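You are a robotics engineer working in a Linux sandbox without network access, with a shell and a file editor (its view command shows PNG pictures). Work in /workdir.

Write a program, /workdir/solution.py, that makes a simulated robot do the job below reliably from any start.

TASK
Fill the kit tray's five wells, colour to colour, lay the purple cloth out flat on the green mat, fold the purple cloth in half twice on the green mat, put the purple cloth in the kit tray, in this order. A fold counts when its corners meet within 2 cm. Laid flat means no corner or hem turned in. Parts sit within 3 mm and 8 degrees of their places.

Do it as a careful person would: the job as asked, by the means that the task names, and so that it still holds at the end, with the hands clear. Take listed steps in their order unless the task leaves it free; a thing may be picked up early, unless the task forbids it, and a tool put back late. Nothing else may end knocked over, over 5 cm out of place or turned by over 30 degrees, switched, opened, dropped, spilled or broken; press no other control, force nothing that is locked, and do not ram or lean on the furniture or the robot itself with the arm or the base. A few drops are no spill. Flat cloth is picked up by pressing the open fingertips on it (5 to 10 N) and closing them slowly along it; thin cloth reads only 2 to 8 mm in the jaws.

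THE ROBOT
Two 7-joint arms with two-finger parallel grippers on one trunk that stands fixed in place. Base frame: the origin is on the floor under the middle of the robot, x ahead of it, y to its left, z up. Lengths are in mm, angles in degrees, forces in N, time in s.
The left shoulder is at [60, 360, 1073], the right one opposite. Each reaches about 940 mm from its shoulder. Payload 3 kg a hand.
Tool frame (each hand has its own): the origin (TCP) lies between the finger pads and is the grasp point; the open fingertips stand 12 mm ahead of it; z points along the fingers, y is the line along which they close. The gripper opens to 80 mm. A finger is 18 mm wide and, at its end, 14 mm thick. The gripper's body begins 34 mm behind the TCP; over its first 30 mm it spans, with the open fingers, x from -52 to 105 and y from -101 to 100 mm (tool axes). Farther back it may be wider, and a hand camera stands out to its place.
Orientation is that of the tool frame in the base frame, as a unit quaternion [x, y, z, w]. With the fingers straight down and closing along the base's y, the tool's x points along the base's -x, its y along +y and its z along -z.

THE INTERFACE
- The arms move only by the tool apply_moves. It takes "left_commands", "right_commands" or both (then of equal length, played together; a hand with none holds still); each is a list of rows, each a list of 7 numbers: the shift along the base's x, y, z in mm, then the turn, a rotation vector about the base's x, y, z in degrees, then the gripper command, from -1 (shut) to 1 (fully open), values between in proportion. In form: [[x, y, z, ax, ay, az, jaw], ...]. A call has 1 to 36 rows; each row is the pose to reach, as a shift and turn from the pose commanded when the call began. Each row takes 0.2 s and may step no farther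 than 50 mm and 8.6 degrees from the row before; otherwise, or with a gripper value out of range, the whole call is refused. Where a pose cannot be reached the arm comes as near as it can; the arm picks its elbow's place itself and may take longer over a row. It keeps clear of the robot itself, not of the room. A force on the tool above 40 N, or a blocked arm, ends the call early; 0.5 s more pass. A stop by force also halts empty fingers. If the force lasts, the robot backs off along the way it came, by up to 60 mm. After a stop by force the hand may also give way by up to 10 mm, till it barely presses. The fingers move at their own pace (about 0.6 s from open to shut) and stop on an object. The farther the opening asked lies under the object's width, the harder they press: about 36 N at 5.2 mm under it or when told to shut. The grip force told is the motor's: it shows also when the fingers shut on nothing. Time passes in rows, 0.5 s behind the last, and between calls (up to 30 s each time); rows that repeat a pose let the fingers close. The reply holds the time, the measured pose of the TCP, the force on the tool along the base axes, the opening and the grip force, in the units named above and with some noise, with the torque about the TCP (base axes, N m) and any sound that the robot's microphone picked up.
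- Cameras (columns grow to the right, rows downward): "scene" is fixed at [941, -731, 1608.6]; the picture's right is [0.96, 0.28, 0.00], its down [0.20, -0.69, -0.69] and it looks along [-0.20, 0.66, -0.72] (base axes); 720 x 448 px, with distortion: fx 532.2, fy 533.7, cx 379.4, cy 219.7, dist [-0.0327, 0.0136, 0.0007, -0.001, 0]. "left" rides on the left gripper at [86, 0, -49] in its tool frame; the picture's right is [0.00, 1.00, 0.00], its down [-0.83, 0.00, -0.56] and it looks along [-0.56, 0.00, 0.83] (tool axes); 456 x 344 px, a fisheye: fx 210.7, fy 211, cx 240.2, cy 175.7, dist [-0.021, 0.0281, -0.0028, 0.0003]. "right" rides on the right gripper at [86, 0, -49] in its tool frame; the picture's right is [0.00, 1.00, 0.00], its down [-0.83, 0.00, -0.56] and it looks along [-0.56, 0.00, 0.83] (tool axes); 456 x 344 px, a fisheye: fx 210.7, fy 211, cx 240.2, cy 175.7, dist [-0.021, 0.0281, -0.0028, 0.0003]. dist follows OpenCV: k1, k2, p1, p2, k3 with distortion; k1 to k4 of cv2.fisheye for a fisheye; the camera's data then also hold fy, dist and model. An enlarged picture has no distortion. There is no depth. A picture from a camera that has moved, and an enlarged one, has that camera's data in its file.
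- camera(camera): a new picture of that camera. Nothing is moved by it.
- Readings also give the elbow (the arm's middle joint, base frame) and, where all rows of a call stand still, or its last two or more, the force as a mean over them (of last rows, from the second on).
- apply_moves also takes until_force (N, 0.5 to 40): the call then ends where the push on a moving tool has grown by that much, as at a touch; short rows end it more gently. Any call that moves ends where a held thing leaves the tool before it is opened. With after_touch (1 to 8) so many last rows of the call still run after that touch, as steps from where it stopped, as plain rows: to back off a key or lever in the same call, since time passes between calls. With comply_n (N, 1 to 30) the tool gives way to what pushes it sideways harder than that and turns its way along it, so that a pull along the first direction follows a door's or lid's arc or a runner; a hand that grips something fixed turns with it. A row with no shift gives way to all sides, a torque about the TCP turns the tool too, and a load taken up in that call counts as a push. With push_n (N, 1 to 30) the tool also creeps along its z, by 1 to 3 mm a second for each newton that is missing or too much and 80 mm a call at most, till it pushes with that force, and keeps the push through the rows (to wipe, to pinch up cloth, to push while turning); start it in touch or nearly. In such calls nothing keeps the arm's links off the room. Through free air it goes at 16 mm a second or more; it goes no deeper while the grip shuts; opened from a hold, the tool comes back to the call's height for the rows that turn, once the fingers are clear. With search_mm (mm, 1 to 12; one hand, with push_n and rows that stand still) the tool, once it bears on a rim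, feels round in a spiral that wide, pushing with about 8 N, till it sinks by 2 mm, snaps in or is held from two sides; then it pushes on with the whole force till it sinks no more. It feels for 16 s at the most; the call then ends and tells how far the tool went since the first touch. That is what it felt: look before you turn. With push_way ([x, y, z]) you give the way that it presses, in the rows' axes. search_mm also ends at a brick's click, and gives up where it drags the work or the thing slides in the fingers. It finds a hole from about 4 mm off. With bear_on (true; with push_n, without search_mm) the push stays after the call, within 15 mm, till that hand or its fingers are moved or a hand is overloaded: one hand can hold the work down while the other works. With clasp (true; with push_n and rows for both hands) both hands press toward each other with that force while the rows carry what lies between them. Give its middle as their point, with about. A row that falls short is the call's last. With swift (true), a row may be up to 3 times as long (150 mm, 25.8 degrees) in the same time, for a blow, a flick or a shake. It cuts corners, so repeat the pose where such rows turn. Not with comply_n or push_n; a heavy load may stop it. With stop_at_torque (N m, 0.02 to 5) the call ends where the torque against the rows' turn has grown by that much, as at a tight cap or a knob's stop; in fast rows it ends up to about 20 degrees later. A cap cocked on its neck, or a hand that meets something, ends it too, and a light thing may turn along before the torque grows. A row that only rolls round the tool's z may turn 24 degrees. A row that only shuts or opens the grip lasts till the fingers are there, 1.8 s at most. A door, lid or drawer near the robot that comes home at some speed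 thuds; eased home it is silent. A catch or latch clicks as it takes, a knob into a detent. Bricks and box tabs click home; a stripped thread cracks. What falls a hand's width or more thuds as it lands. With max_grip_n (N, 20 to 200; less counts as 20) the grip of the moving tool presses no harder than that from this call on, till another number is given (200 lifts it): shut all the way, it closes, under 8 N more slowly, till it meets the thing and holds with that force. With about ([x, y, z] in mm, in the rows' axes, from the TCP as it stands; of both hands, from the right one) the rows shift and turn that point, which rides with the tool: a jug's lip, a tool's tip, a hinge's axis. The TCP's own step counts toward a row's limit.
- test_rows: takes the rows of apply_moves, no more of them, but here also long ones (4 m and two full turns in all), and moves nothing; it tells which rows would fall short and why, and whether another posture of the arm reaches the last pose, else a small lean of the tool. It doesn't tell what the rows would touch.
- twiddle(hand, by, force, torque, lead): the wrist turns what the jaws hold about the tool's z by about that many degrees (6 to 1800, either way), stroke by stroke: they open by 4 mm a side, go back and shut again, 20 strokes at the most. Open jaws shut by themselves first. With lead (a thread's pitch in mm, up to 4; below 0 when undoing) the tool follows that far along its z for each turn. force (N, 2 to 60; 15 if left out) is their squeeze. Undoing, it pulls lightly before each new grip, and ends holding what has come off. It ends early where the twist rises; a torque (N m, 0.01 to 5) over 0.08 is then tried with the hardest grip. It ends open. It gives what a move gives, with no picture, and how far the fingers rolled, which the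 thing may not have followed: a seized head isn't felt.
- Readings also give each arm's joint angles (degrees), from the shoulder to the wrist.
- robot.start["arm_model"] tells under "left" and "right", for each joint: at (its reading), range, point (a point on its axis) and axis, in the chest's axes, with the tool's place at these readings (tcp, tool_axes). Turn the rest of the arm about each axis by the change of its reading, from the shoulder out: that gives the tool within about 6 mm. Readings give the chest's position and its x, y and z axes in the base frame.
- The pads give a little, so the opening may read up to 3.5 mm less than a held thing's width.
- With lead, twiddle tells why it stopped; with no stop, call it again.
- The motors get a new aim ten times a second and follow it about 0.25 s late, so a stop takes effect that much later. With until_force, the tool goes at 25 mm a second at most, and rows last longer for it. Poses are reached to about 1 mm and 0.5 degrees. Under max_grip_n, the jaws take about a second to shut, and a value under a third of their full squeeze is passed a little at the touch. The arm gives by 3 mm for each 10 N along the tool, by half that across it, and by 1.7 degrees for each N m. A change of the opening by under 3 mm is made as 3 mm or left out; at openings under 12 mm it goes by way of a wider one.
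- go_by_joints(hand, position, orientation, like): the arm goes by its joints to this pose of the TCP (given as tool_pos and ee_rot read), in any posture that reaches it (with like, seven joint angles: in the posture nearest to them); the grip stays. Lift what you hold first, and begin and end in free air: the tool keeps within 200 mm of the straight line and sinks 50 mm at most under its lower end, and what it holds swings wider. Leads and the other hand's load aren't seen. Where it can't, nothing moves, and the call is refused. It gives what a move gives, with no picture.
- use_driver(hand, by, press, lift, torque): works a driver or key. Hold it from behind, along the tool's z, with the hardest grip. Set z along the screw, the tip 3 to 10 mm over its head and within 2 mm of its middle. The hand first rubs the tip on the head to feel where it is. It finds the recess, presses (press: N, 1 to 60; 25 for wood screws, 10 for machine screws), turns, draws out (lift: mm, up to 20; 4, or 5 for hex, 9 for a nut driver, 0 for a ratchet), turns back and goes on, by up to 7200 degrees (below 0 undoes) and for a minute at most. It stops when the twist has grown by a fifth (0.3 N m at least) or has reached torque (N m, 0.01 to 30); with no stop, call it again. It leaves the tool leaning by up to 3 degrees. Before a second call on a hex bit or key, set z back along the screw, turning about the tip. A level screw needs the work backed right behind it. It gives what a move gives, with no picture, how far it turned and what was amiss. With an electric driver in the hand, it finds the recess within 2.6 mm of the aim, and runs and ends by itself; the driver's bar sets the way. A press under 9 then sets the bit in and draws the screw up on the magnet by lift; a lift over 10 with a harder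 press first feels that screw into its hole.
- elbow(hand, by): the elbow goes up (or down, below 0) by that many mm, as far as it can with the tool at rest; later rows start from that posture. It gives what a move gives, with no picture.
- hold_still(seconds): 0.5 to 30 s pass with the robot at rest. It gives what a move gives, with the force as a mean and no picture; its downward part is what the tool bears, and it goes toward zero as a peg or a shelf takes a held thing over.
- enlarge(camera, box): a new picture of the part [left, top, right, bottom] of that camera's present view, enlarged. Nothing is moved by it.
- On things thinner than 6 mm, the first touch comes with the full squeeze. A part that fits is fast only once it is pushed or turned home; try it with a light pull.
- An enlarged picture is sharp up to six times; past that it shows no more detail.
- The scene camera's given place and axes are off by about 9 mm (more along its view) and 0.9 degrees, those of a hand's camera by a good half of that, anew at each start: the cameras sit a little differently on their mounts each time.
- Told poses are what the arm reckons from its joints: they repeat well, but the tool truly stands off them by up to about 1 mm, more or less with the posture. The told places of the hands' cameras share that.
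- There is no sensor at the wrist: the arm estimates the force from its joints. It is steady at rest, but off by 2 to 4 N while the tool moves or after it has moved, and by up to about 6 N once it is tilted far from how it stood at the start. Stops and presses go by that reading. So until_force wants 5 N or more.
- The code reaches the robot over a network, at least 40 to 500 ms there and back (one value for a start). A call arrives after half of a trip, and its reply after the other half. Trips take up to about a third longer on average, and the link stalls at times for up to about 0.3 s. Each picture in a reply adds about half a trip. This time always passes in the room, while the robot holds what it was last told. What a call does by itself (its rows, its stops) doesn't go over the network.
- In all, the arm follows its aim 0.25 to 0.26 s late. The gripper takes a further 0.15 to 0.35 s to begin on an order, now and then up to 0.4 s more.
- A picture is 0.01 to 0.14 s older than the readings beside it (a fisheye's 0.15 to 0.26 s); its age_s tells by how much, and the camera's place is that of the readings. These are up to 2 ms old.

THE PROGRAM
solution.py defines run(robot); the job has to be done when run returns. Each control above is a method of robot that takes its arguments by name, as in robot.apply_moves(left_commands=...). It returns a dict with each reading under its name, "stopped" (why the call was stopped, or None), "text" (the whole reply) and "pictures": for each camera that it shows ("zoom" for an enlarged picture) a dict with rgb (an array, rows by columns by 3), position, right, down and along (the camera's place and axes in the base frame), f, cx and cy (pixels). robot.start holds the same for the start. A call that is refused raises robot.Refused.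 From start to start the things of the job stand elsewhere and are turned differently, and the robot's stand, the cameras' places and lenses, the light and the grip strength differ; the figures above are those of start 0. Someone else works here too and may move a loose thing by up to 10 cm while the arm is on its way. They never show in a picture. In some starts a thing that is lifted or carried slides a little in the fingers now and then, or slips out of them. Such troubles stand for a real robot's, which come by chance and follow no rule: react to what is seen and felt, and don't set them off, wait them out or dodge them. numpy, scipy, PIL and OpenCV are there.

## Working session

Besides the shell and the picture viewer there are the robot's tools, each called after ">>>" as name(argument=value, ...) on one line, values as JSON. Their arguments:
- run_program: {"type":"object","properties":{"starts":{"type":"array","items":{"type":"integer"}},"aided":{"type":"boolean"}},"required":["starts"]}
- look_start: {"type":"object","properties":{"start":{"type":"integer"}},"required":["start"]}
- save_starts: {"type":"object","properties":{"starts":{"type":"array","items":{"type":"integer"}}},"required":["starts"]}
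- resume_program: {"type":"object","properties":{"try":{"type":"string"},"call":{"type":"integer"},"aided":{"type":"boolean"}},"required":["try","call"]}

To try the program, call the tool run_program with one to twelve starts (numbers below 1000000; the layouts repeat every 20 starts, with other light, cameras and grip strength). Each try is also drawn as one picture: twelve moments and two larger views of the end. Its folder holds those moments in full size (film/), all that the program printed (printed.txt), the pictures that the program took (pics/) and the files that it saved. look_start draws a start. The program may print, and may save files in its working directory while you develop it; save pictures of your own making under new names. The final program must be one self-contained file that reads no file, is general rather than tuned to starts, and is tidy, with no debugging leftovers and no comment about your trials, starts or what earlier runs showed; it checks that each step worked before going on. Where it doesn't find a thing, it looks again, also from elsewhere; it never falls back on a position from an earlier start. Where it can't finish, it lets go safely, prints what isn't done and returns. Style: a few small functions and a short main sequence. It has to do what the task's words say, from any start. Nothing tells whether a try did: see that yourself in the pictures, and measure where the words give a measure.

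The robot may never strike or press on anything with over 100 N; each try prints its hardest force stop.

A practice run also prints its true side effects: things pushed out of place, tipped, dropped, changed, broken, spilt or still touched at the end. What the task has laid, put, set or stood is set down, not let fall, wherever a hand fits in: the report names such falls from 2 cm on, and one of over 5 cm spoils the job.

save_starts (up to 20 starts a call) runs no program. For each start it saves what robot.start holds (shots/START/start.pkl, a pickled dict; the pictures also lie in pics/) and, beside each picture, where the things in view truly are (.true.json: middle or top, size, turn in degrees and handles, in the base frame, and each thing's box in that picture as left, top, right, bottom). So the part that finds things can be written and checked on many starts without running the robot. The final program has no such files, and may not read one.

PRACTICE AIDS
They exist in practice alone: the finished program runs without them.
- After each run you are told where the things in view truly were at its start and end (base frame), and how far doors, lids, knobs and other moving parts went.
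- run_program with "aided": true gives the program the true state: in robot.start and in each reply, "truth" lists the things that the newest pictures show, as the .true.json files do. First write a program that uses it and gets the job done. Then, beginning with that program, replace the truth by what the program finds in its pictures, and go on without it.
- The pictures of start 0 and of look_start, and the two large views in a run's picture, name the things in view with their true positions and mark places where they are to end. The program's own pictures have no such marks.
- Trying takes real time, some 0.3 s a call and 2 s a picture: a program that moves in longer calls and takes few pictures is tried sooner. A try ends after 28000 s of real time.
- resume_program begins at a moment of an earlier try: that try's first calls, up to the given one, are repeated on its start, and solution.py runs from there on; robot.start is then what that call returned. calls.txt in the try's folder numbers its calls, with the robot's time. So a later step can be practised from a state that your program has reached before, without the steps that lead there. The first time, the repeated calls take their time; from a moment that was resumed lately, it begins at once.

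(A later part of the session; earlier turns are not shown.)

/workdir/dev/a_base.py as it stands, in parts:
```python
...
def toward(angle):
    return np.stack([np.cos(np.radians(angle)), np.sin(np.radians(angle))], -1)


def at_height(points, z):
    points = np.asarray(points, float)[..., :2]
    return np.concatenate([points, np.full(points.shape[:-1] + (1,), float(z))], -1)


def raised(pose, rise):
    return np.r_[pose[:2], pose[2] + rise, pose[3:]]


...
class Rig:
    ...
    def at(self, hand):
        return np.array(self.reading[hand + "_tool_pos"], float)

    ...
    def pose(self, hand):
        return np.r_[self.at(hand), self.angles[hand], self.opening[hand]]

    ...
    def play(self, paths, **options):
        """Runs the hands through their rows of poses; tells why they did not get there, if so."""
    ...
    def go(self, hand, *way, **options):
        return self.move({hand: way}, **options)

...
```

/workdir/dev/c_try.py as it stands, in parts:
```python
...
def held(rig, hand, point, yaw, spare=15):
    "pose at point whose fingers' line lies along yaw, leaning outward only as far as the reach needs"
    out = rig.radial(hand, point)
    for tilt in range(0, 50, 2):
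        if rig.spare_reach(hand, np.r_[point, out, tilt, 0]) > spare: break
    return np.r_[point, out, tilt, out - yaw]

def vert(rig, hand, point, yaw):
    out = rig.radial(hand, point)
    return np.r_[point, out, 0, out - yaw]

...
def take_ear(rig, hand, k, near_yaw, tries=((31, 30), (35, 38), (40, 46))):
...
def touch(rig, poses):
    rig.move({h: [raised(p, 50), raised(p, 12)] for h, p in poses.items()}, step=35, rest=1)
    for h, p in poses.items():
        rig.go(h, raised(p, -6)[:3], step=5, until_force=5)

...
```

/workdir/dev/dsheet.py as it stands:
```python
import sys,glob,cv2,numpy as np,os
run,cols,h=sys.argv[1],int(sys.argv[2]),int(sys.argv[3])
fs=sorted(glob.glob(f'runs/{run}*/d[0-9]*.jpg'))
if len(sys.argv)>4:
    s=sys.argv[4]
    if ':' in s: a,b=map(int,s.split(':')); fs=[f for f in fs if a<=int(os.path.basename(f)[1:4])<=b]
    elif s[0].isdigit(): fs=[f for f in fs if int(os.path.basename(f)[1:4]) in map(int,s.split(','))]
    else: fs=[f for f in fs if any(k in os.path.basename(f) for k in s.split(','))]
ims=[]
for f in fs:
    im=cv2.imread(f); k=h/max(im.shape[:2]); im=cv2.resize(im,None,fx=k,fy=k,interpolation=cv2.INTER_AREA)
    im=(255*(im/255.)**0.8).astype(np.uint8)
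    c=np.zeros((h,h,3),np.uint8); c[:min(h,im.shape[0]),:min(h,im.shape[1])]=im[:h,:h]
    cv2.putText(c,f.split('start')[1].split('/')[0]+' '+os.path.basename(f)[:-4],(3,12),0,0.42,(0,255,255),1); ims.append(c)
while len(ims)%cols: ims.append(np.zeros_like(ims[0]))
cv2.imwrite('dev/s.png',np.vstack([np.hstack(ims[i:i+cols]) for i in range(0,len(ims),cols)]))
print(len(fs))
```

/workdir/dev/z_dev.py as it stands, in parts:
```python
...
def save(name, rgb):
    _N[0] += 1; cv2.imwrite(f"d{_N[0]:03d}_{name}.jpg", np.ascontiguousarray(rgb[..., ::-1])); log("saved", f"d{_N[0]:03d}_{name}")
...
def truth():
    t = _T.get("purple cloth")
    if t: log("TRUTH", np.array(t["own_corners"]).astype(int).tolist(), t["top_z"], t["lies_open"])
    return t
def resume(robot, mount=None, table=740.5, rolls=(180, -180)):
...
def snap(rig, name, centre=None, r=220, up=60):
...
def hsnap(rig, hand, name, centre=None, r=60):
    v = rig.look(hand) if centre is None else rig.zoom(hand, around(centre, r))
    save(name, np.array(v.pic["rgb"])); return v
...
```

```bash
cd /workdir && cat dev/c_try.py dev/z_dev.py dev/m.py dev/m_parts.py; cat dev/v.sh dev/mk.sh; cat dev/kin.py
```

```text
def tip_drop(tilt):
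    return 12.5 * np.cos(np.radians(tilt)) + 9 * abs(np.sin(np.radians(tilt)))

def pinch_pose(rig, hand, spot, heading, tilt, roll, opening):
    back = 12 * np.sin(np.radians(tilt)) - min(9, tilt * 0.6) * np.cos(np.radians(tilt))
    return np.r_[np.array(spot[:2]) - back * toward(heading), rig.table + tip_drop(tilt), heading, tilt, roll, opening]

def pinch(rig, poses, force=7):
    rig.move({h: [raised(p, 50), raised(p, 12)] for h, p in poses.items()}, step=35, rest=1)
    for h, p in poses.items():
        rig.go(h, raised(p, -6)[:3], step=5, until_force=5)
    now = {h: rig.pose(h) for h in poses}
    rows = int(max(p[6] for p in now.values()) / 4)
    rig.play({h: [np.r_[p[:6], w] for w in np.r_[np.linspace(p[6], 0, rows + 1), 0, 0, 0]] for h, p in now.items()}, push_n=force, push_way=[0, 0, -1], max_grip_n=200)

def corner_dir(rig, hand, c, v=None):
    v = v or rig.zoom(hand, around(c, 60))
    a = np.arange(0, 360, 2.0)
    m = v.sample(v.mask("purple"), at_height(c[:2] + 25 * toward(a), rig.table + 1)) > 0.5
    return bearing(toward(a[m]).sum(0))

def corner_pose(rig, hand, c, d, inside=28, opening=36, least=10, roll=None):
    spot = np.array(c[:2]) + inside * toward(d)
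    out = rig.radial(hand, spot)
    heading = out + (d - out + 90) % 180 - 90
    for tilt in range(least, 50, 3):
        p = pinch_pose(rig, hand, spot, heading, tilt, CAMERA_AHEAD[hand] if roll is None else roll, opening)
        if rig.spare_reach(hand, p) > 12: break
    log("corner_pose", hand, c, d, p)
    return p

def pair(centre, way, span, z, la, ra):
    "poses of both hands: way is the bearing from the left to the right hand"
    d = toward(way) * span / 2
    return {"left": np.r_[np.array(centre) - d, z, la], "right": np.r_[np.array(centre) + d, z, ra]}

def both(rig, steps, **kw):
    return rig.move({h: [s[h] for s in steps] for h in HANDS}, **kw)

def held(rig, hand, point, yaw, spare=15):
    "pose at point whose fingers' line lies along yaw, leaning outward only as far as the reach needs"
    out = rig.radial(hand, point)
    for tilt in range(0, 50, 2):
        if rig.spare_reach(hand, np.r_[point, out, tilt, 0]) > spare: break
    return np.r_[point, out, tilt, out - yaw]

def vert(rig, hand, point, yaw):
    out = rig.radial(hand, point)
    return np.r_[point, out, 0, out - yaw]

def unpinch(rig, hands, opening, force=4):
    for h in hands:
        rig.go(h, at_height(rig.at(h), rig.table + 7), step=5, until_force=5)
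    rig.play({h: [np.r_[rig.pose(h)[:6], w] for w in np.r_[np.linspace(8, opening, 7), opening]] for h in hands}, push_n=force, push_way=[0, 0, -1])

def ear(rig, hand, c, d, yaw, inside=31, opening=30):
    spot = np.array(c[:2]) + inside * toward(d)
    return np.r_[vert(rig, hand, at_height(spot, rig.table + 12.5), yaw), opening]

def take_ear(rig, hand, k, near_yaw, tries=((31, 30), (35, 38), (40, 46))):
    for inside, opening in tries:
        snap(rig, "before", corners()[k], 70, 30); c = corners()
        d = bearing(unit(c[k - 1] - c[k]) + unit(c[(k + 1) % 4] - c[k]))
        p = ear(rig, hand, c[k], d, near_yaw + (d + 90 - near_yaw + 90) % 180 - 90, inside, opening)
        pinch(rig, {hand: p})
        if rig.width(hand) > 0.6: return True
        rig.go(hand, raised(rig.pose(hand), 30))

def unear(rig, hand, d, opening, force=3):
    rig.go(hand, at_height(rig.at(hand), rig.table + 7), step=5, until_force=5)
    p = rig.pose(hand)
    rows = [np.r_[p[:2] - w / 2 * toward(d), p[2:6], w] for w in np.r_[np.linspace(8, opening + 4, 7), opening + 4]]
    rig.play({hand: rows}, push_n=force, push_way=[0, 0, -1])
    rig.go(hand, rig.at(hand) + [0, 0, 40], step=20)

def touch(rig, poses):
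    rig.move({h: [raised(p, 50), raised(p, 12)] for h, p in poses.items()}, step=35, rest=1)
    for h, p in poses.items():
        rig.go(h, raised(p, -6)[:3], step=5, until_force=5)

def jump(rig, hand, pose, like):
    rig.reading = rig.robot.go_by_joints(hand=hand, position=[float(v) for v in pose[:3]], orientation=attitude(*pose[3:6]).as_quat().tolist(), like=like)
    rig.angles[hand] = np.array(pose[3:6], float)

SKEW = {"left": -30.0, "right": 0.0}
EDGE_LIKE = {"left": [50, 45, -45, 140, 130, 50, -50], "right": [12, 51, 36, 112, -117, 51, 44]}
def flat_grip(hand, tips, dip, opening=0):
    "fingertips meet at tips; the pads' plane holds the y axis and dips ahead by dip"
    down = np.r_[np.cos(np.radians(dip)), 0, -np.sin(np.radians(dip))]
    c, s = toward(SKEW[hand])
    z, x = c * down + [0, s, 0], s * down - [0, c, 0]
    h, t, r = Rotation.from_matrix(np.c_[x, np.cross(z, x), z]).as_euler("ZYZ", degrees=True)
    return np.r_[tips - 12 * z, h, 180 - t, r, opening]
def slide(rig, hand, shift, turn):
    q = rig.pose(hand); q[:2] += shift; q[5] -= turn
    rig.go(hand, q, step=8, push_n=4, push_way=[0, 0, -1])

# ---- dev only
import time, pickle
np.set_printoptions(precision=2, suppress=True, linewidth=220)
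_L = open("log.txt", "w", buffering=1); _N = [0]; _T = {}
def log(*a):
    print(*[round(float(v), 2) if isinstance(v, (float, np.floating)) else v for v in a], file=_L)
def save(name, rgb):
    _N[0] += 1; cv2.imwrite(f"d{_N[0]:03d}_{name}.jpg", np.ascontiguousarray(rgb[..., ::-1])); log("saved", f"d{_N[0]:03d}_{name}")
def sketch(view, part, stance, blob):
    im = np.array(view.pic["rgb"]).copy()
    for p in rim_of(blob).astype(int): im[p[1], p[0]] = (255, 0, 255)
    for pr in part.pieces + ([part.top] if part.top else []):
        cv2.polylines(im, [cv2.convexHull(np.int32(view.pixels(skin(pr, stance)) * 16))], True, (255, 255, 255), 1, cv2.LINE_AA, 4)
    save(part.colour, im)
class Spy:
    def __init__(s, robot): s.r = robot; s.start = robot.start; s.Refused = robot.Refused; s.n = 0
    def __getattr__(s, name):
        def call(**kw):
            t = time.time(); r = getattr(s.r, name)(**kw); s.n += 1
            for th in r.get("truth", []) or []: _T[th["name"] + ("_top" if "top" in th else "")] = th
            if "t" in r:
                hs = [h for h in HANDS if h + "_commands" in kw] or HANDS
                extra = [k for k in r if k not in s.start and "joints allow" not in k and "mean force" not in k and k != "truth"]
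                log(f"#{s.n} t={r['t']} ({time.time()-t:.0f}s) {name}", {k: v for k, v in kw.items() if "commands" not in k} or "",
                    *[f"{h[0]}:{r[h+'_tool_pos']} F{r[h+'_force']} w{r[h+'_width']} g{r[h+'_finger_force']} q{[int(v) for v in r[h+'_joint angles']]} e{[int(v) for v in r[h+'_elbow']]}" for h in hs], (r["stopped"] or "")[:90], {k[:22]: str(r[k])[:90] for k in extra} or "")
            elif name == "test_rows":
                if "every row" not in r["text"]: log(f"#{s.n}", r["text"][:200])
            return r
        return call
def truth():
    t = _T.get("purple cloth")
    if t: log("TRUTH", np.array(t["own_corners"]).astype(int).tolist(), t["top_z"], t["lies_open"])
    return t
def resume(robot, mount=None, table=740.5, rolls=(180, -180)):
    spy = Spy(robot)
    st = dict(robot.start)
    pics = {h: spy.camera(camera=h)["pictures"][h] for h in HANDS}
    st.update(pictures=pics, arm_model={"left": {"point": [[60, 360, 0]]}, "right": {"point": [[60, -360, 0]]}})
    if "left_tool_pos" not in st: st.update(spy.hold_still(seconds=0.5)); st["pictures"] = pics
    st.setdefault("chest position", [0.2, 0.1, 1072.9])
    spy.start = st
    rig = Rig(spy)
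    for h, roll in zip(HANDS, rolls):
        rig.angles[h] = rig.read_angles(h, np.array([0., 20, roll]))
    for h, m in (mount or {}).items(): rig.mount[h] = np.array(m, float)
    rig.table = table
    log("resumed", {h: rig.pose(h) for h in HANDS})
    return rig
_SC = {}
def snap(rig, name, centre=None, r=220, up=60):
    "scene-camera enlargement around a place"
    if "pic" not in _SC: _SC["pic"] = rig.robot.camera(camera="scene")["pictures"]["scene"]
    v = View(_SC["pic"], np.zeros(6), 1)
    if centre is None: centre = np.mean(_T["purple cloth"]["own_corners"], 0)
    pts = np.array([[centre[0] + a * r, centre[1] + b * r, 740 + c] for a in (-1, 1) for b in (-1, 1) for c in (0, up)])
    px = v.pixels(pts); lo = np.clip(px.min(0), 0, v.size - 30); hi = np.clip(px.max(0), lo + 30, v.size)
    rep = rig.robot.enlarge(camera="scene", box=[int(x) for x in (*lo, *hi)])
    save(name, np.array(rep["pictures"]["zoom"]["rgb"])); return truth()
def hsnap(rig, hand, name, centre=None, r=60):
    v = rig.look(hand) if centre is None else rig.zoom(hand, around(centre, r))
    save(name, np.array(v.pic["rgb"])); return v
def corners():
    return np.array(_T["purple cloth"]["own_corners"], float)
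def osave(rig, view, name, centre, r=220, marks=(), lines=()):
    "top-down picture, x up and y to the left, 50 mm ticks"
    g = 2 * r / 600
    xs, ys = centre[0] + r - np.arange(600) * g, centre[1] + r - np.arange(600) * g
    pts = at_height(np.stack(np.meshgrid(xs, ys, indexing="ij"), -1), rig.table + 1)
    px = view.pixels(pts).astype(np.float32)
    im = cv2.remap(np.array(view.pic["rgb"]), px[..., 0], px[..., 1], cv2.INTER_LINEAR)
    to = lambda p: (int((centre[1] + r - p[1]) / g), int((centre[0] + r - p[0]) / g))
    for x in range(400, 1300, 50):
        for y in range(-700, 800, 50):
            cv2.circle(im, to((x, y)), 1, (255, 255, 255), -1)
            if x % 100 == 0 and y % 100 == 0: cv2.putText(im, f"{x},{y}", to((x, y)), 0, 0.33, (255, 255, 255), 1)
    if "purple cloth" in _T:
        for i, c in enumerate(_T["purple cloth"]["own_corners"]):
            cv2.circle(im, to(c), 4, (255, 255, 0), 1); cv2.putText(im, f"c{i}", to(c), 0, 0.5, (255, 255, 0), 1)
    for m in marks: cv2.drawMarker(im, to(m), (255, 0, 0), cv2.MARKER_CROSS, 10, 1)
    for l in lines: cv2.polylines(im, [np.int32([to(p) for p in l])], False, (0, 255, 255), 1)
    save(name, im)
def over(rig, hand, name, centre, r=220, height=330, back=60):
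    out = rig.radial(hand, centre)
    eye = np.r_[np.array(centre[:2]) - back * toward(out), rig.table + height]
    rig.go(hand, np.r_[rig.eye_pose(hand, eye, out, LOOK_DOWN + 18), 80], rest=1)
    v = rig.zoom(hand, around(at_height(centre, rig.table), r)); truth()
    osave(rig, v, name, centre, r); return v
def run(robot):
    rig = resume(robot, {"right": [-0.85, 3.86, -9.58, -0.41, -0.13, -0.04]}, rolls=(180, -90))
    rig.opening = {"left": 80, "right": 80}
    truth()
    p = np.r_[vert(rig, "left", [752, 202, 754], -45), 80]
    jump(rig, "left", raised(p, 150), [20, 40, 0, 90, 0, 50, 30])
    touch(rig, {"left": p})
    slide(rig, "left", [-52, -27], 42)
    rig.go("left", rig.at("left") + [0, 0, 60])
    snap(rig, "turned", [700, 180], 170, 30)
    c = corners(); d = unit((c[3] - c[1])[:2]); tip = c[1][:2] + 400 * d
    a = np.r_[vert(rig, "left", at_height(tip - 85 * d, 757), bearing(d)), 0]
    rig.go("left", raised(a, 60), raised(a, 10), step=30); rig.go("left", a, step=5)
    rig.go("left", at_height(tip - 5 * d, 756), step=8)
    rig.go("left", rig.at("left") + [0, 0, 80], [650, 350, 950])
    snap(rig, "ironed", [700, 180], 170, 30)
    c = corners(); mid = (c[0] + c[1])[:2] / 2; off = bearing(c[0] - c[1]) - 90
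    p = np.r_[vert(rig, "left", at_height(mid + [45, 0], 754), 0), 80]
    rig.go("left", raised(p, 100)); touch(rig, {"left": p})
    slide(rig, "left", [506 - mid[0], 170 - mid[1]], -off)
    rig.go("left", rig.at("left") + [0, 0, 100], [560, 330, 900])
    snap(rig, "over", [640, 180], 170, 30)
    c = corners()
    tips = {"left": np.r_[526, c[0][1] - 24, 741], "right": np.r_[526, c[1][1] + 16, 741]}
    P = {h: flat_grip(h, tips[h], 45, 50) for h in HANDS}
    for h in HANDS: jump(rig, h, P[h] + [-40, 0, 110, 0, 0, 0, 0], EDGE_LIKE[h])
    rig.move({h: [P[h] + [-35, 0, 35, 0, 0, 0, 0], P[h]] for h in HANDS}, step=15, rest=1)
    hsnap(rig, "left", "at"); hsnap(rig, "right", "at")
    rig.jaws(HANDS, 0, rows=6, max_grip_n=200)
    hsnap(rig, "left", "shut"); hsnap(rig, "right", "shut"); truth()
def run(robot):
    rig = Rig(Spy(robot))
    rig.move({"right": [[590,-200,1030,10,34,-180,80]], "left": [[500,380,1060,0,34,180,80]]})
    try: tray = fill_wells(rig)
    except Trouble as e: print(e); return
    rig.go("right", [700,-130,930,15,50,-180], rest=1)
    frame_wells(rig, "right", tray)
    rig.go("right", [650,-250,1000,10,34,-180,80], rest=1)
cd /workdir; date; r=$(ls runs | tail -1); python3 dev/dsheet.py $r ${1:-3} ${2:-450} $3; grep -v -e saved -e resumed runs/$r/log.txt | sed 's/apply_moves//; s/stopped in row.*changed by.*/TOUCH/; s/.push_way.*200.//; s/ t=[0-9.]* ([0-9]*s)//; s/\([0-9]\{3\}\)\.[0-9]/\1/g; s/, /,/g; s/ g[0-9.]*//g' | { if [ -z "$Q" ]; then sed 's/ q\[[^]]*\] e\[[^]]*\]//g'; else cat; fi; } | { if [ -z "$F" ]; then sed 's/ F\[[^]]*\]//g'; else cat; fi; } | cut -c1-${4:-230}; cat runs/$r/printed.txt | tail -8
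cd /workdir; cat dev/a_base.py dev/b_parts.py ${1:-dev/c_try.py} dev/z_dev.py ${2:-dev/m.py} > solution.py && python3 -c "import ast;ast.parse(open('solution.py').read())"; date
import pickle, numpy as np
from scipy.spatial.transform import Rotation as R
from scipy.optimize import least_squares
np.set_printoptions(precision=0, suppress=True, linewidth=200)
S=pickle.load(open('/workdir/shots/0/start.pkl','rb'))
def att(h,t,r): return R.from_euler("ZYZ",[h,180-t,r],degrees=True).as_matrix()
def rot(a,t):
    K=np.array([[0,-a[2],a[1]],[a[2],0,-a[0]],[-a[1],a[0],0]]); return np.eye(3)+np.sin(t)*K+(1-np.cos(t))*K@K
class Arm:
    def __init__(s,h):
        m=S['arm_model'][h]; s.at=np.array(m['at']); s.rg=np.array(m['range']); s.P=np.array(m['point'])+[0,0,1073]; s.A=np.array(m['axis']); s.A/=np.linalg.norm(s.A,axis=1,keepdims=True)
        s.t=np.array(m['tcp'])+[0,0,1073]; s.T=np.array(m['tool_axes']).T
    def fk(s,q):
        M,b=np.eye(3),np.zeros(3); P,A=[],[]
        for p,a,d in zip(s.P,s.A,np.radians(q-s.at)):
            P.append(M@p+b); A.append(M@a); r=rot(a,d); b=M@(p-r@p)+b; M=M@r
        return M@s.t+b,M@s.T,np.array(P),np.array(A)
    def ik(s,pose,q,n=60,pull=1.0):
        q=np.array(q,float); T=att(*pose[3:6])
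        for i in range(n):
            t,M,P,A=s.fk(q); J=np.radians(np.vstack([np.cross(A,t-P).T,200*A.T]))
            e=np.r_[pose[:3]-t,200*R.from_matrix(T@M.T).as_rotvec()]
            Ji=J.T@np.linalg.inv(J@J.T+.05*np.eye(6)); g=np.exp(-(q-s.rg[:,0])/15)-np.exp(-(s.rg[:,1]-q)/15)
            N=np.linalg.svd(J)[2][-1]; dq=Ji@e+pull*N*np.clip(20*(N@g),-4,4)*(i<n-6)
            q=np.clip(q+dq*min(1,15/np.abs(dq).max()),s.rg[:,0],s.rg[:,1])
        return q,np.linalg.norm(e),s.margin(q)
    def margin(s,q): return min((q-s.rg[:,0]).min(),(s.rg[:,1]-q).min())
if __name__=="__main__":
    a=Arm("right")
    for y in (60,170,-170,-300):
      for h in (-25,0,25):
        for t in (45,60):
          for r in (-90,90):
            out=[]
            for seed in ([-30,50,70,120,-100,30,r/2],[80,50,-60,120,100,30,r/2]):
                q,e,m=a.ik(np.array([530,y,742,h,t,r]),seed)
                out.append(f"{q} e{a.fk(q)[2][3]} m={m:.0f}" if e<1 else "-")
            print(y,h,t,r,*out,sep="  ")
```

```bash
cd /workdir && F=1 sh dev/v.sh 4 400 1:99 250; ls runs/040_start0
```

```text
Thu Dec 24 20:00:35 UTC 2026
7
TRUTH [[748,400,747],[548,190,743],[761,6,746],[919,210,766]] 766 0.94
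#3o_by_joints {'hand': 'left','position': [752,202,904],'orientation': [0.38268343236508984,0.9238795325112867,1.0240114042153284e-17,6.037002170828117e-17],'like': [20,40,0,90,0,50,30]} l:[752,202,903] F[-0.9,0.0,-0.5] w79.0 r:[559,-199,1020] F[2.0,
#4   l:[752,201,766] F[-1.3,-1.5,2.3] w79.0  
#5  {'until_force': 5} l:[752,201,753] F[0.7,0.2,3.0] w79.0 TOUCH
#6  {'push_n': 4,'push_way': [0,0,-1]} l:[700,174,753] F[1.7,-1.5,2.5] w79.0  
#7   l:[699,174,812] F[-1.1,-1.4,0.2] w79.0  
TRUTH [[623,355,746],[536,74,743],[806,-1,746],[857,247,766]] 766 0.94
#10   l:[814,223,767] F[0.9,-0.2,-0.5] w0.0  
#11   l:[812,223,757] F[-0.7,-0.3,0.7] w0.0  
#12   l:[850,244,756] F[-1.8,-2.8,0.6] w0.0  {'left hand out of reach': 'row 8 (row 8: the arm is stretched; short by 8.0 mm and 0.0 degrees)'}
#13   l:[650,349,950] F[0.1,-1.7,-0.2] w0.0  
TRUTH [[623,355,746],[536,74,743],[806,-1,746],[858,247,766]] 766 0.94
#15   l:[625,214,854] F[-0.5,-0.3,0.8] w79.6  
#16   l:[624,214,765] F[-0.3,-0.6,-0.3] w79.6  
#17  {'until_force': 5} l:[625,213,753] F[-0.7,-1.4,1.4] w79.6 TOUCH
#18  {'push_n': 4,'push_way': [0,0,-1]} l:[551,170,753] F[0.9,-0.2,2.4] w79.8  
#19   l:[559,329,898] F[0.9,0.7,0.2] w79.6  
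TRUTH [[510,303,737],[512,14,724],[795,19,746],[768,272,766]] 766 0.94
#21o_by_joints {'hand': 'left','position': [478515307716504,285,858484692283496],'orientation': [-0.5609855267969308,0.7010573846499778,-0.43045933457687946,0.09229595564125725],'like': [50,45,-45,140,130,50,-50]} l:[478,284,857] F[-1.0,-2.2,1.0] w79
#22o_by_joints {'hand': 'right','position': [477147186257615,30.0,859852813742385],'orientation': [-0.6532814824381882,0.6532814824381883,-0.2705980500730985,0.27059805007309856],'like': [12,51,36,112,-117,51,44]} l:[478,285,858] F[-1.2,-2.4,0.3] w79
#23   l:[518,284,748] F[-0.9,-0.8,0.9] w49.7 r:[517,29.3,749] F[-0.2,0.5,2.5] w49.5  
#26  {'max_grip_n': 200} l:[519,285,751] F[-1.6,-3.6,8.0] w2.3 r:[517,29.3,749] F[0.1,0.4,2.4] w0.0  
TRUTH [[514,289,758],[516,15,715],[792,20,746],[762,277,766]] 766 0.92
calls.txt
d001_turned.jpg
d002_ironed.jpg
d003_over.jpg
d004_at.jpg
d005_at.jpg
d006_shut.jpg
d007_shut.jpg
film
film.png
log.txt
pics
printed.txt
solution.py
```

View /workdir/start0/pics/000_scene.png

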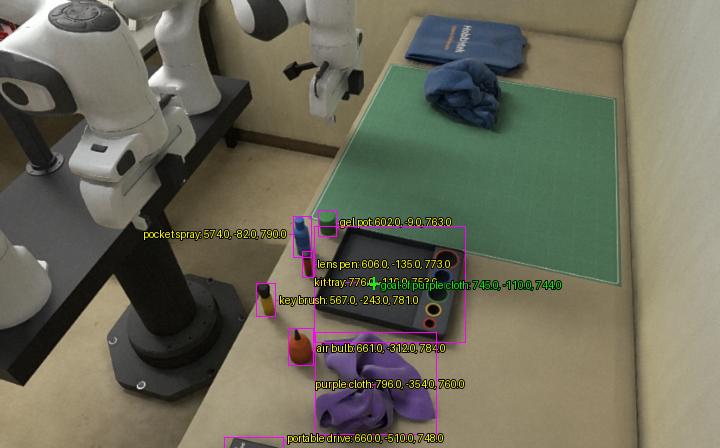

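View /workdir/dev/s.png

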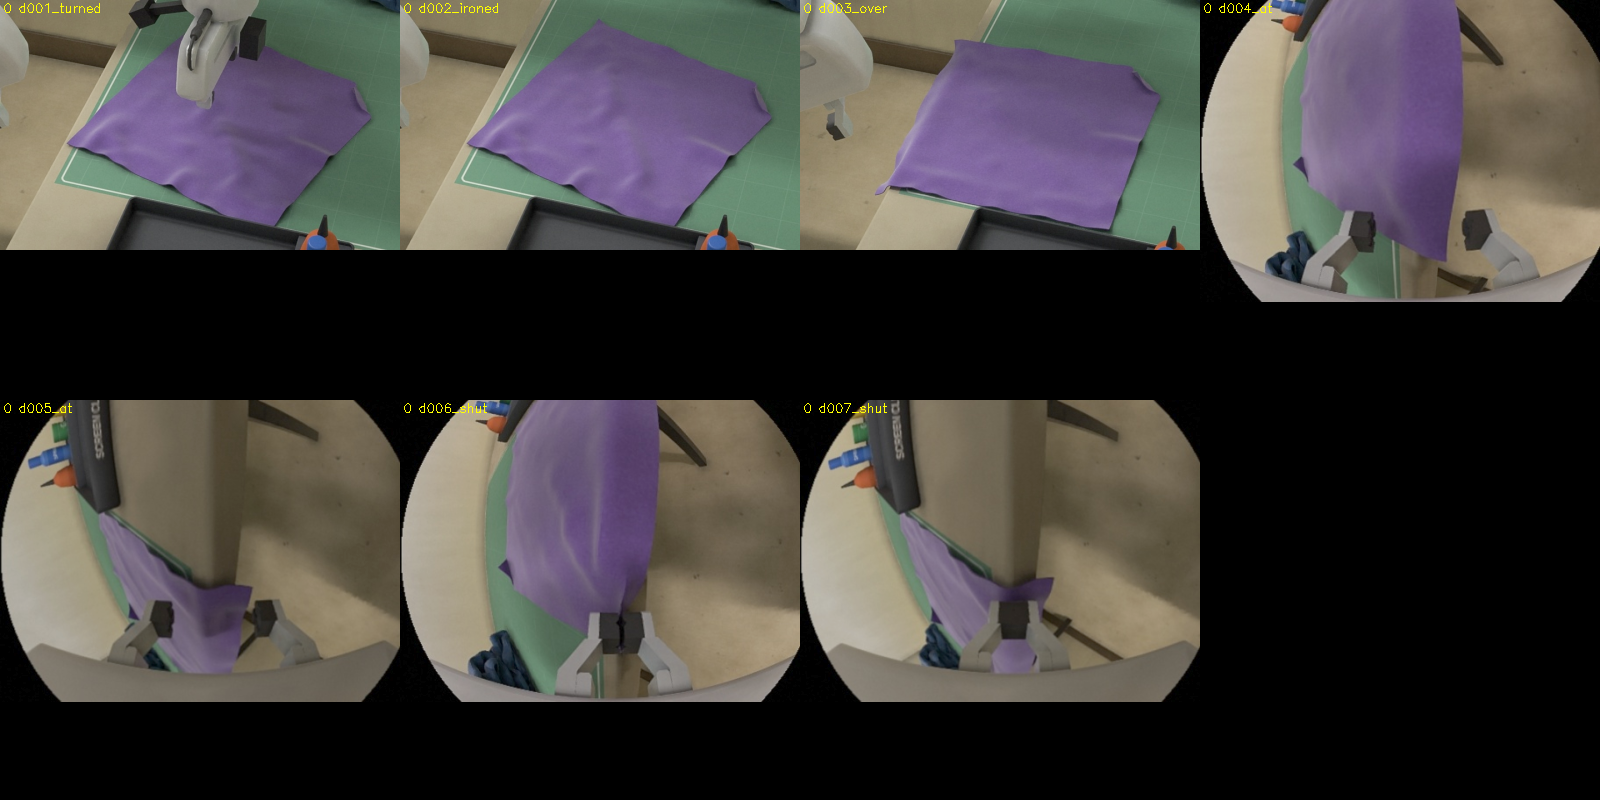

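```bash
cd /workdir && cat > dev/m.py <<'E'
def run(robot):
    rig = resume(robot, {"right": [-0.85, 3.86, -9.58, -0.41, -0.13, -0.04]}, rolls=(180, -180))
    truth()
    rig.go("left", [520, 600, 1050, 28, 20, 180, 80])
    rig.go("right", np.r_[vert(rig, "right", [710, -290, 900], 61), 30])
    if not take_ear(rig, "right", 3, 61): return
    H = lambda p, yaw: held(rig, "right", np.array(p, float), yaw)
    rig.go("right", H([730, -310, 850], 61), H([740, -340, 1000], 70), H([680, -330, 1180], 90), step=30)
    rig.go("right", H([450, -100, 1180], 90), H([440, 100, 950], 90), H([450, 200, 830], 90), H([460, 290, 800], 90), step=30, rest=3)
    snap(rig, "hang", [480, 250], 200, 30)
    rig.go("right", H([540, 290, 795], 90), H([620, 285, 790], 80), step=15)
    snap(rig, "drag1", [600, 230], 200, 30)
    rig.go("right", H([690, 215, 780], 50), H([750, 140, 765], 42), step=15)
    snap(rig, "drag2", [650, 220], 200, 30)
    d = toward(-48)
    rig.go("right", at_height(rig.at("right"), 745), step=5, until_force=5)
    p = raised(rig.pose("right"), 4)
    rig.play({"right": [np.r_[p[:2] + w / 2 * d, p[2:6], w] for w in (0, 10, 20, 30, 30, 30)]})
    hsnap(rig, "right", "open"); truth()
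    q = H(np.r_[p[:2] + 65 * d, p[2]], 42)
    rig.go("right", np.r_[q[:3], p[3], q[4], p[5]], step=6, rest=2)
    hsnap(rig, "right", "swept"); truth()
    rig.go("right", rig.at("right") + [-20, -20, 60], [650, -100, 1000])
    snap(rig, "end", [650, 220], 200, 30)
E
sh dev/mk.sh
```

```text
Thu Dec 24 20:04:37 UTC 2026
```

>>> resume_program(try="008_start0", call=130, aided=true)

```text
start 0: the program ran to its end; ended at 246 s after 23 calls; force stops 0; side effects: none; picture: runs/041_start0/film.png
truly, at the start (base frame, mm): air bulb middle [661.0, -312.0, 784.0], turned -93.0 degrees; pocket spray middle [574.0, -82.0, 790.0], turned -85.0 degrees; gel pot middle [602.0, -9.0, 763.0], turned -107.0 degrees; key brush middle [567.0, -243.0, 781.0], turned -90.0 degrees; lens pen middle [606.0, -135.0, 773.0], turned -105.0 degrees; purple cloth middle [796.0, -354.0, 760.0], its own corners [[742.0, -428.0, 742.0], [810.0, -381.0, 741.0], [921.0, -359.0, 741.0], [690.0, -273.0, 741.0]], 31% lying open; green mat top [885.0, 360.0, 740.0], turned -90.0 degrees; kit tray top [745.0, -110.0, 744.0], turned -90.0 degrees; kit tray middle [776.0, -110.0, 753.0], turned -90.0 degrees; portable drive middle [660.0, -510.0, 748.0], turned -86.0 degrees
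truly, at the end (base frame, mm): air bulb middle [871.0, -35.0, 788.0], turned -46.0 degrees; pocket spray middle [871.0, -82.0, 794.0], turned -65.0 degrees; gel pot middle [872.0, -123.0, 767.0], turned -28.0 degrees; key brush middle [871.0, -164.0, 785.0], turned -50.0 degrees; lens pen middle [871.0, -196.0, 777.0], turned -117.0 degrees; purple cloth middle [613.0, 209.0, 736.0], its own corners [[545.0, 33.0, 741.0], [530.0, 288.0, 646.0], [567.0, 308.0, 741.0], [762.0, 150.0, 769.0]], 64% lying open; green mat top [885.0, 360.0, 740.0], turned -90.0 degrees; kit tray top [745.0, -110.0, 744.0], turned -90.0 degrees; kit tray middle [776.0, -110.0, 753.0], turned -90.0 degrees; blue t-shirt middle [804.0, 554.0, 786.0], its own corners (two of the hem, then the upper outer ends) [[902.0, 510.0, 742.0], [870.0, 529.0, 741.0], [901.0, 593.0, 770.0], [900.0, 579.0, 744.0]], the middle of its top edge [745.0, 575.0, 819.0], 12% lying open
truly, parts that move: flat mailing box left back ear turns from 90 (shut) to 0 (open) degrees: 0 at the start, 0 to 0 on the way, 0 at the end; flat mailing box left front ear turns from 90 (shut) to 0 (open) degrees: -0 at the start, -0 to -0 on the way, -0 at the end; flat mailing box left side turns from 90 (shut) to 0 (open) degrees: 0 at the start, 0 to 0 on the way, 0 at the end; flat mailing box left lid wing turns from 90 (shut) to 0 (open) degrees: 0 at the start, 0 to 0 on the way, 0 at the end; flat mailing box front wall turns from 90 (shut) to 0 (open) degrees: -0 at the start, -0 to -0 on the way, -0 at the end; flat mailing box inner wall turns from 90 (shut) to 0 (open) degrees: 0 at the start, 0 to 0 on the way, 0 at the end; flat mailing box wall top turns from 90 (shut) to 0 (open) degrees: -0 at the start, -0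 to -0 on the way, -0 at the end
```

```bash
cd /workdir && sh dev/v.sh 4 400 1:99 200
```

```text
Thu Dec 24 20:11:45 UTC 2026
7
TRUTH [[742,-428,742],[810,-381,741],[921,-359,741],[690,-273,741]] 803 0.31
#3   l:[520,599,1050] w80.0  
#4   r:[709,-290,900] w30.8  
TRUTH [[742,-428,742],[810,-381,741],[921,-359,741],[690,-273,741]] 803 0.31
#7   r:[711,-294,764] w30.8  
#8  {'until_force': 5} r:[713,-296,754] w27.8 TOUCH
#9  {'push_n': 7, r:[712,-295,754] w5.3  
#10   r:[679,-330,1176] w2.3  
#11   r:[459,289,800] w2.4  
TRUTH [[404,264,549],[495,314,426],[490,335,529],[451,282,775]] 800 0.14
#13   r:[620,285,790] w2.4  
TRUTH [[448,212,668],[531,308,488],[533,335,600],[613,287,767]] 792 0.21
#15   r:[750,139,764] w2.4  
TRUTH [[542,35,741],[522,288,644],[563,310,741],[744,150,743]] 767 0.62
#17  {'until_force': 5} r:[750,140,758] w2.4 TOUCH
#18   r:[759,129,761] w30.4  
TRUTH [[545,33,741],[529,289,646],[567,308,741],[745,153,745]] 761 0.63
#20   r:[794,92.1,762] w30.4  
TRUTH [[545,33,741],[530,288,646],[567,308,741],[762,150,769]] 769 0.64
#22   r:[649,-100,999] w30.4  
TRUTH [[545,33,741],[530,288,646],[567,308,741],[762,150,769]] 769 0.64
```

View /workdir/dev/s.png

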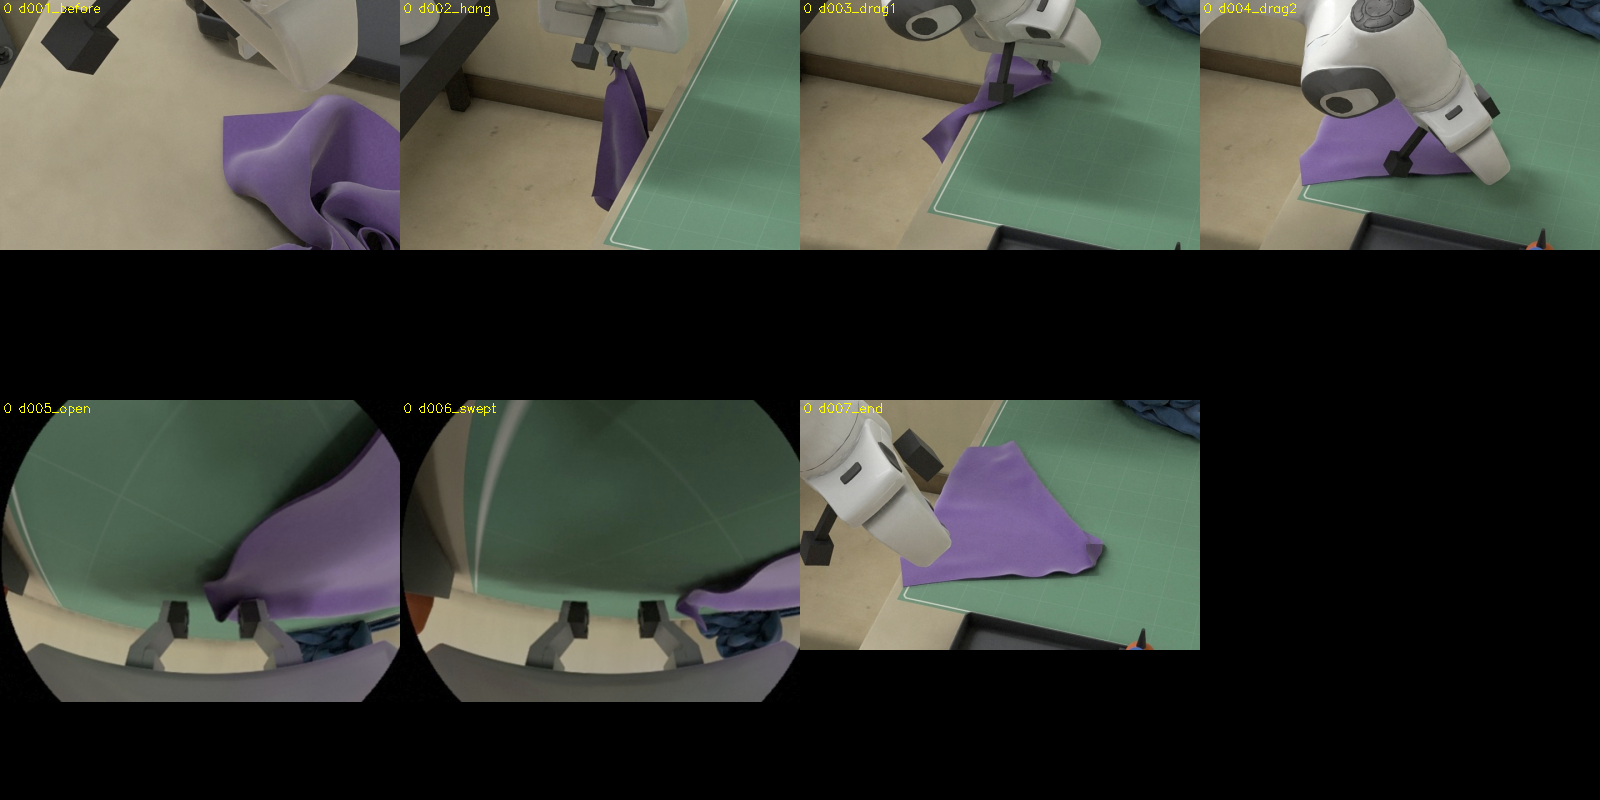

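```bash
cd /workdir && python3 -c "
from PIL import Image
import glob
fs=sorted(glob.glob('runs/041_start0/d00[567]*'))
ims=[Image.open(f) for f in fs]; print([i.size for i in ims])
a=ims[0].crop((200,120,456,300)).resize((640,450),Image.LANCZOS); b=ims[1].crop((200,120,456,300)).resize((640,450),Image.LANCZOS)
c=ims[2]; w,h=c.size; c=c.crop((int(w*.2),int(h*.1),int(w*.85),int(h*.85))); c=c.resize((900,int(900*c.size[1]/c.size[0])),Image.LANCZOS)
o=Image.new('RGB',(1540,900)); o.paste(a,(0,0)); o.paste(b,(0,450)); o.paste(c,(640,0)); o.save('dev/s.png')"; grep -n "" runs/041_start0/calls.txt | tail -24 | cut -c1-100
```

```text
[(456, 344), (456, 344), (720, 450)]
130:130 200.6 s apply_moves
131:131 200.7 s camera
132:132 200.8 s camera
133:133 203.1 s apply_moves
134:134 208.5 s apply_moves
135:135 208.6 s camera
136:136 208.7 s enlarge
137:137 210.8 s apply_moves
138:138 212.4 s apply_moves
139:139 216.6 s apply_moves
140:140 220.6 s apply_moves
141:141 228.2 s apply_moves
142:142 228.3 s enlarge
143:143 231.6 s apply_moves
144:144 231.7 s enlarge
145:145 235.6 s apply_moves
146:146 235.7 s enlarge
147:147 237.3 s apply_moves
148:148 239.1 s apply_moves
149:149 239.2 s camera
150:150 242.4 s apply_moves
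151:151 242.6 s camera
152:152 245.4 s apply_moves
153:153 245.4 s enlarge
```

View /workdir/dev/s.png

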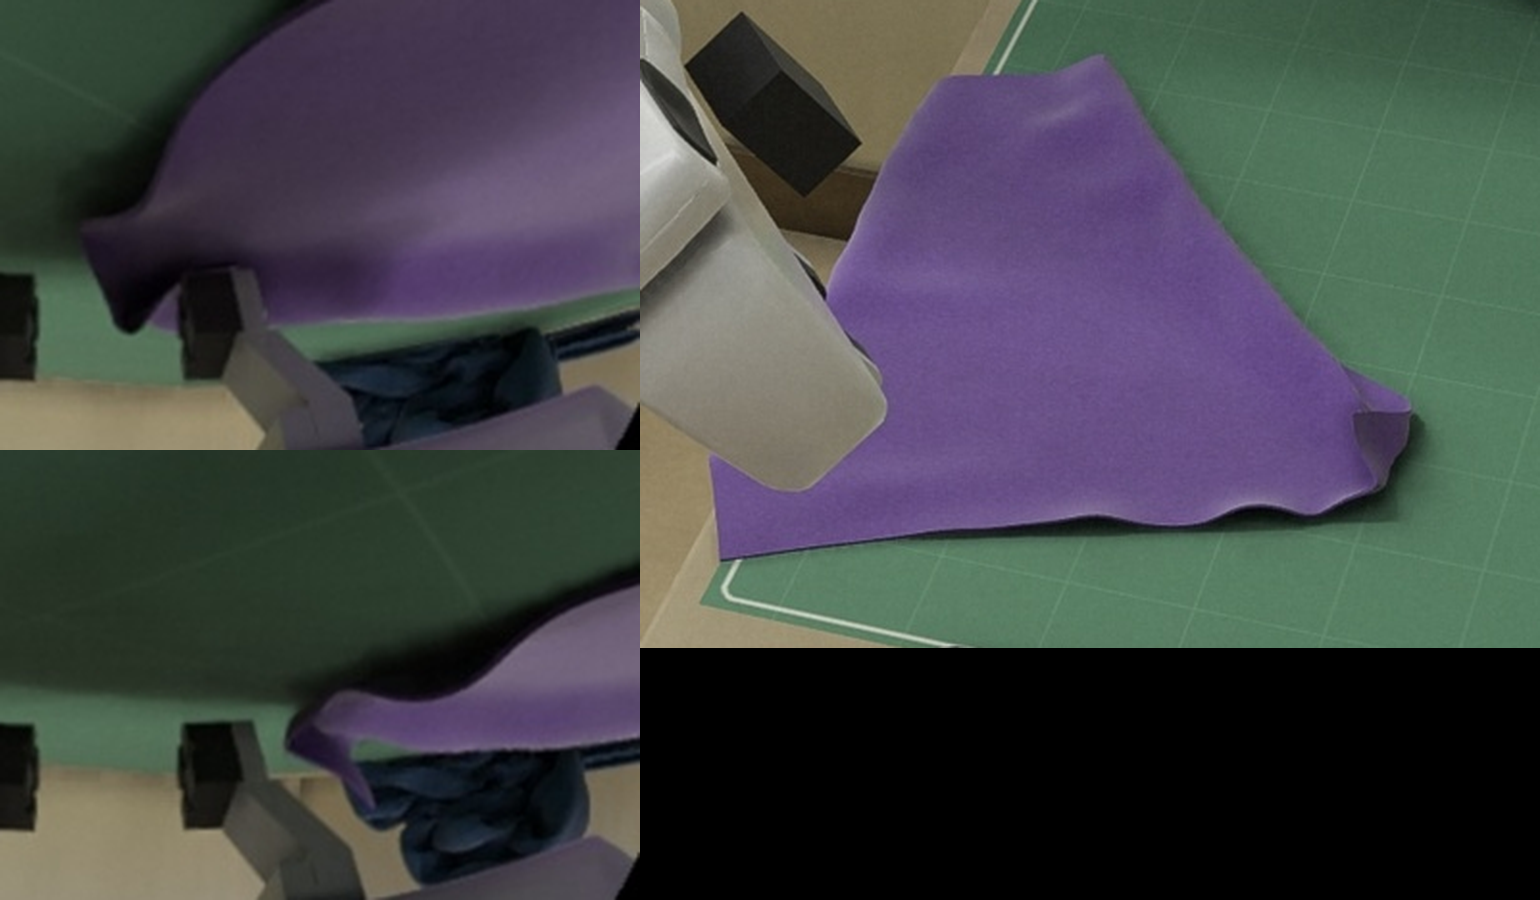

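```bash
cd /workdir && cat > dev/m.py <<'E'
def run(robot):
    rig = resume(robot, {"right": [-0.85, 3.86, -9.58, -0.41, -0.13, -0.04]}, rolls=(180, -50))
    truth()
    rig.go("right", [560, -300, 1000])
    d = toward(-28); a = np.array([738., 163])
    for k, (w, hold) in enumerate(((36, 5), (50, 15), (62, 5))):
        p = np.r_[a, 753, -28, 5, 90, 0]
        rig.go("left", raised(p, 100)); touch(rig, {"left": p})
        p = rig.pose("left")
        rig.play({"left": [np.r_[p[:2] + u / 2 * d, p[2] + u / 2 * 0.087, p[3:6], u] for u in np.r_[np.linspace(12, w, 6), w, w]]}, push_n=4, push_way=[0, 0, -1])
        q = rig.pose("left"); q[4] = 0
        rig.play({"left": [q] * (hold + 3)}, push_n=10, push_way=[0, 0, -1])
        hsnap(rig, "left", "pressed"); truth()
        rig.go("left", rig.at("left") + [0, 0, 50], rest=5)
        hsnap(rig, "left", "lifted", [780, 140, 750], 50); truth()
    rig.go("left", [600, 350, 950], rest=10)
    snap(rig, "end", [770, 150], 60, 30)
E
sh dev/mk.sh
```

```text
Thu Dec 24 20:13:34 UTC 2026
```

>>> resume_program(try="041_start0", call=153, aided=true)

```text
start 0: the program ran to its end; ended at 295 s after 30 calls; force stops 0; side effects: none; picture: runs/042_start0/film.png
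truly, at the start (base frame, mm): air bulb middle [661.0, -312.0, 784.0], turned -93.0 degrees; pocket spray middle [574.0, -82.0, 790.0], turned -85.0 degrees; gel pot middle [602.0, -9.0, 763.0], turned -107.0 degrees; key brush middle [567.0, -243.0, 781.0], turned -90.0 degrees; lens pen middle [606.0, -135.0, 773.0], turned -105.0 degrees; purple cloth middle [796.0, -354.0, 760.0], its own corners [[742.0, -428.0, 742.0], [810.0, -381.0, 741.0], [921.0, -359.0, 741.0], [690.0, -273.0, 741.0]], 31% lying open; green mat top [885.0, 360.0, 740.0], turned -90.0 degrees; kit tray top [745.0, -110.0, 744.0], turned -90.0 degrees; kit tray middle [776.0, -110.0, 753.0], turned -90.0 degrees; portable drive middle [660.0, -510.0, 748.0], turned -86.0 degrees
truly, at the end (base frame, mm): air bulb middle [871.0, -35.0, 788.0], turned -46.0 degrees; pocket spray middle [871.0, -82.0, 794.0], turned -65.0 degrees; gel pot middle [872.0, -123.0, 767.0], turned -28.0 degrees; key brush middle [871.0, -164.0, 785.0], turned -50.0 degrees; lens pen middle [871.0, -196.0, 777.0], turned -117.0 degrees; purple cloth middle [604.0, 209.0, 733.0], its own corners [[534.0, 29.0, 741.0], [530.0, 283.0, 629.0], [559.0, 310.0, 741.0], [792.0, 152.0, 759.0]], 63% lying open; green mat top [885.0, 360.0, 740.0], turned -90.0 degrees; kit tray top [745.0, -110.0, 744.0], turned -90.0 degrees; blue t-shirt middle [804.0, 554.0, 786.0], its own corners (two of the hem, then the upper outer ends) [[902.0, 510.0, 742.0], [870.0, 529.0, 741.0], [901.0, 593.0, 770.0], [900.0, 579.0, 744.0]], the middle of its top edge [745.0, 575.0, 819.0], 12% lying open; portable drive middle [660.0, -510.0, 748.0], turned -86.0 degrees; kit tray middle [776.0, -110.0, 753.0], turned -90.0 degrees; usb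 hub middle [800.0, -510.0, 749.0], turned -95.0 degrees; flat mailing box left side middle [740.0, -601.0, 741.0], turned to 0.0 degrees (shut 90.0, open 0.0)
truly, parts that move: flat mailing box left front ear turns from 90 (shut) to 0 (open) degrees: -0 at the start, -0 to -0 on the way, -0 at the end; flat mailing box left side turns from 90 (shut) to 0 (open) degrees: 0 at the start, 0 to 0 on the way, 0 at the end; flat mailing box left back ear turns from 90 (shut) to 0 (open) degrees: 0 at the start, 0 to 0 on the way, 0 at the end; flat mailing box left lid wing turns from 90 (shut) to 0 (open) degrees: 0 at the start, 0 to 0 on the way, 0 at the end
```

```bash
cd /workdir && sh dev/v.sh 4 400 1:99 200 | grep -v "^#"
```

```text
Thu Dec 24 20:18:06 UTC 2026
7
TRUTH [[545,33,741],[530,288,646],[567,308,741],[762,150,769]] 769 0.64
TRUTH [[543,31,741],[532,289,641],[567,309,741],[800,142,754]] 759 0.64
TRUTH [[543,31,741],[534,289,641],[567,309,741],[794,150,765]] 765 0.64
TRUTH [[538,30,741],[532,288,637],[564,309,741],[802,149,741]] 759 0.64
TRUTH [[538,30,741],[533,288,637],[564,309,741],[798,150,756]] 759 0.64
TRUTH [[534,29,741],[529,283,630],[559,310,741],[794,152,759]] 760 0.63
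TRUTH [[534,29,741],[530,283,629],[559,310,741],[792,152,759]] 760 0.63
TRUTH [[534,29,741],[530,283,629],[559,310,741],[792,152,759]] 760 0.63
```

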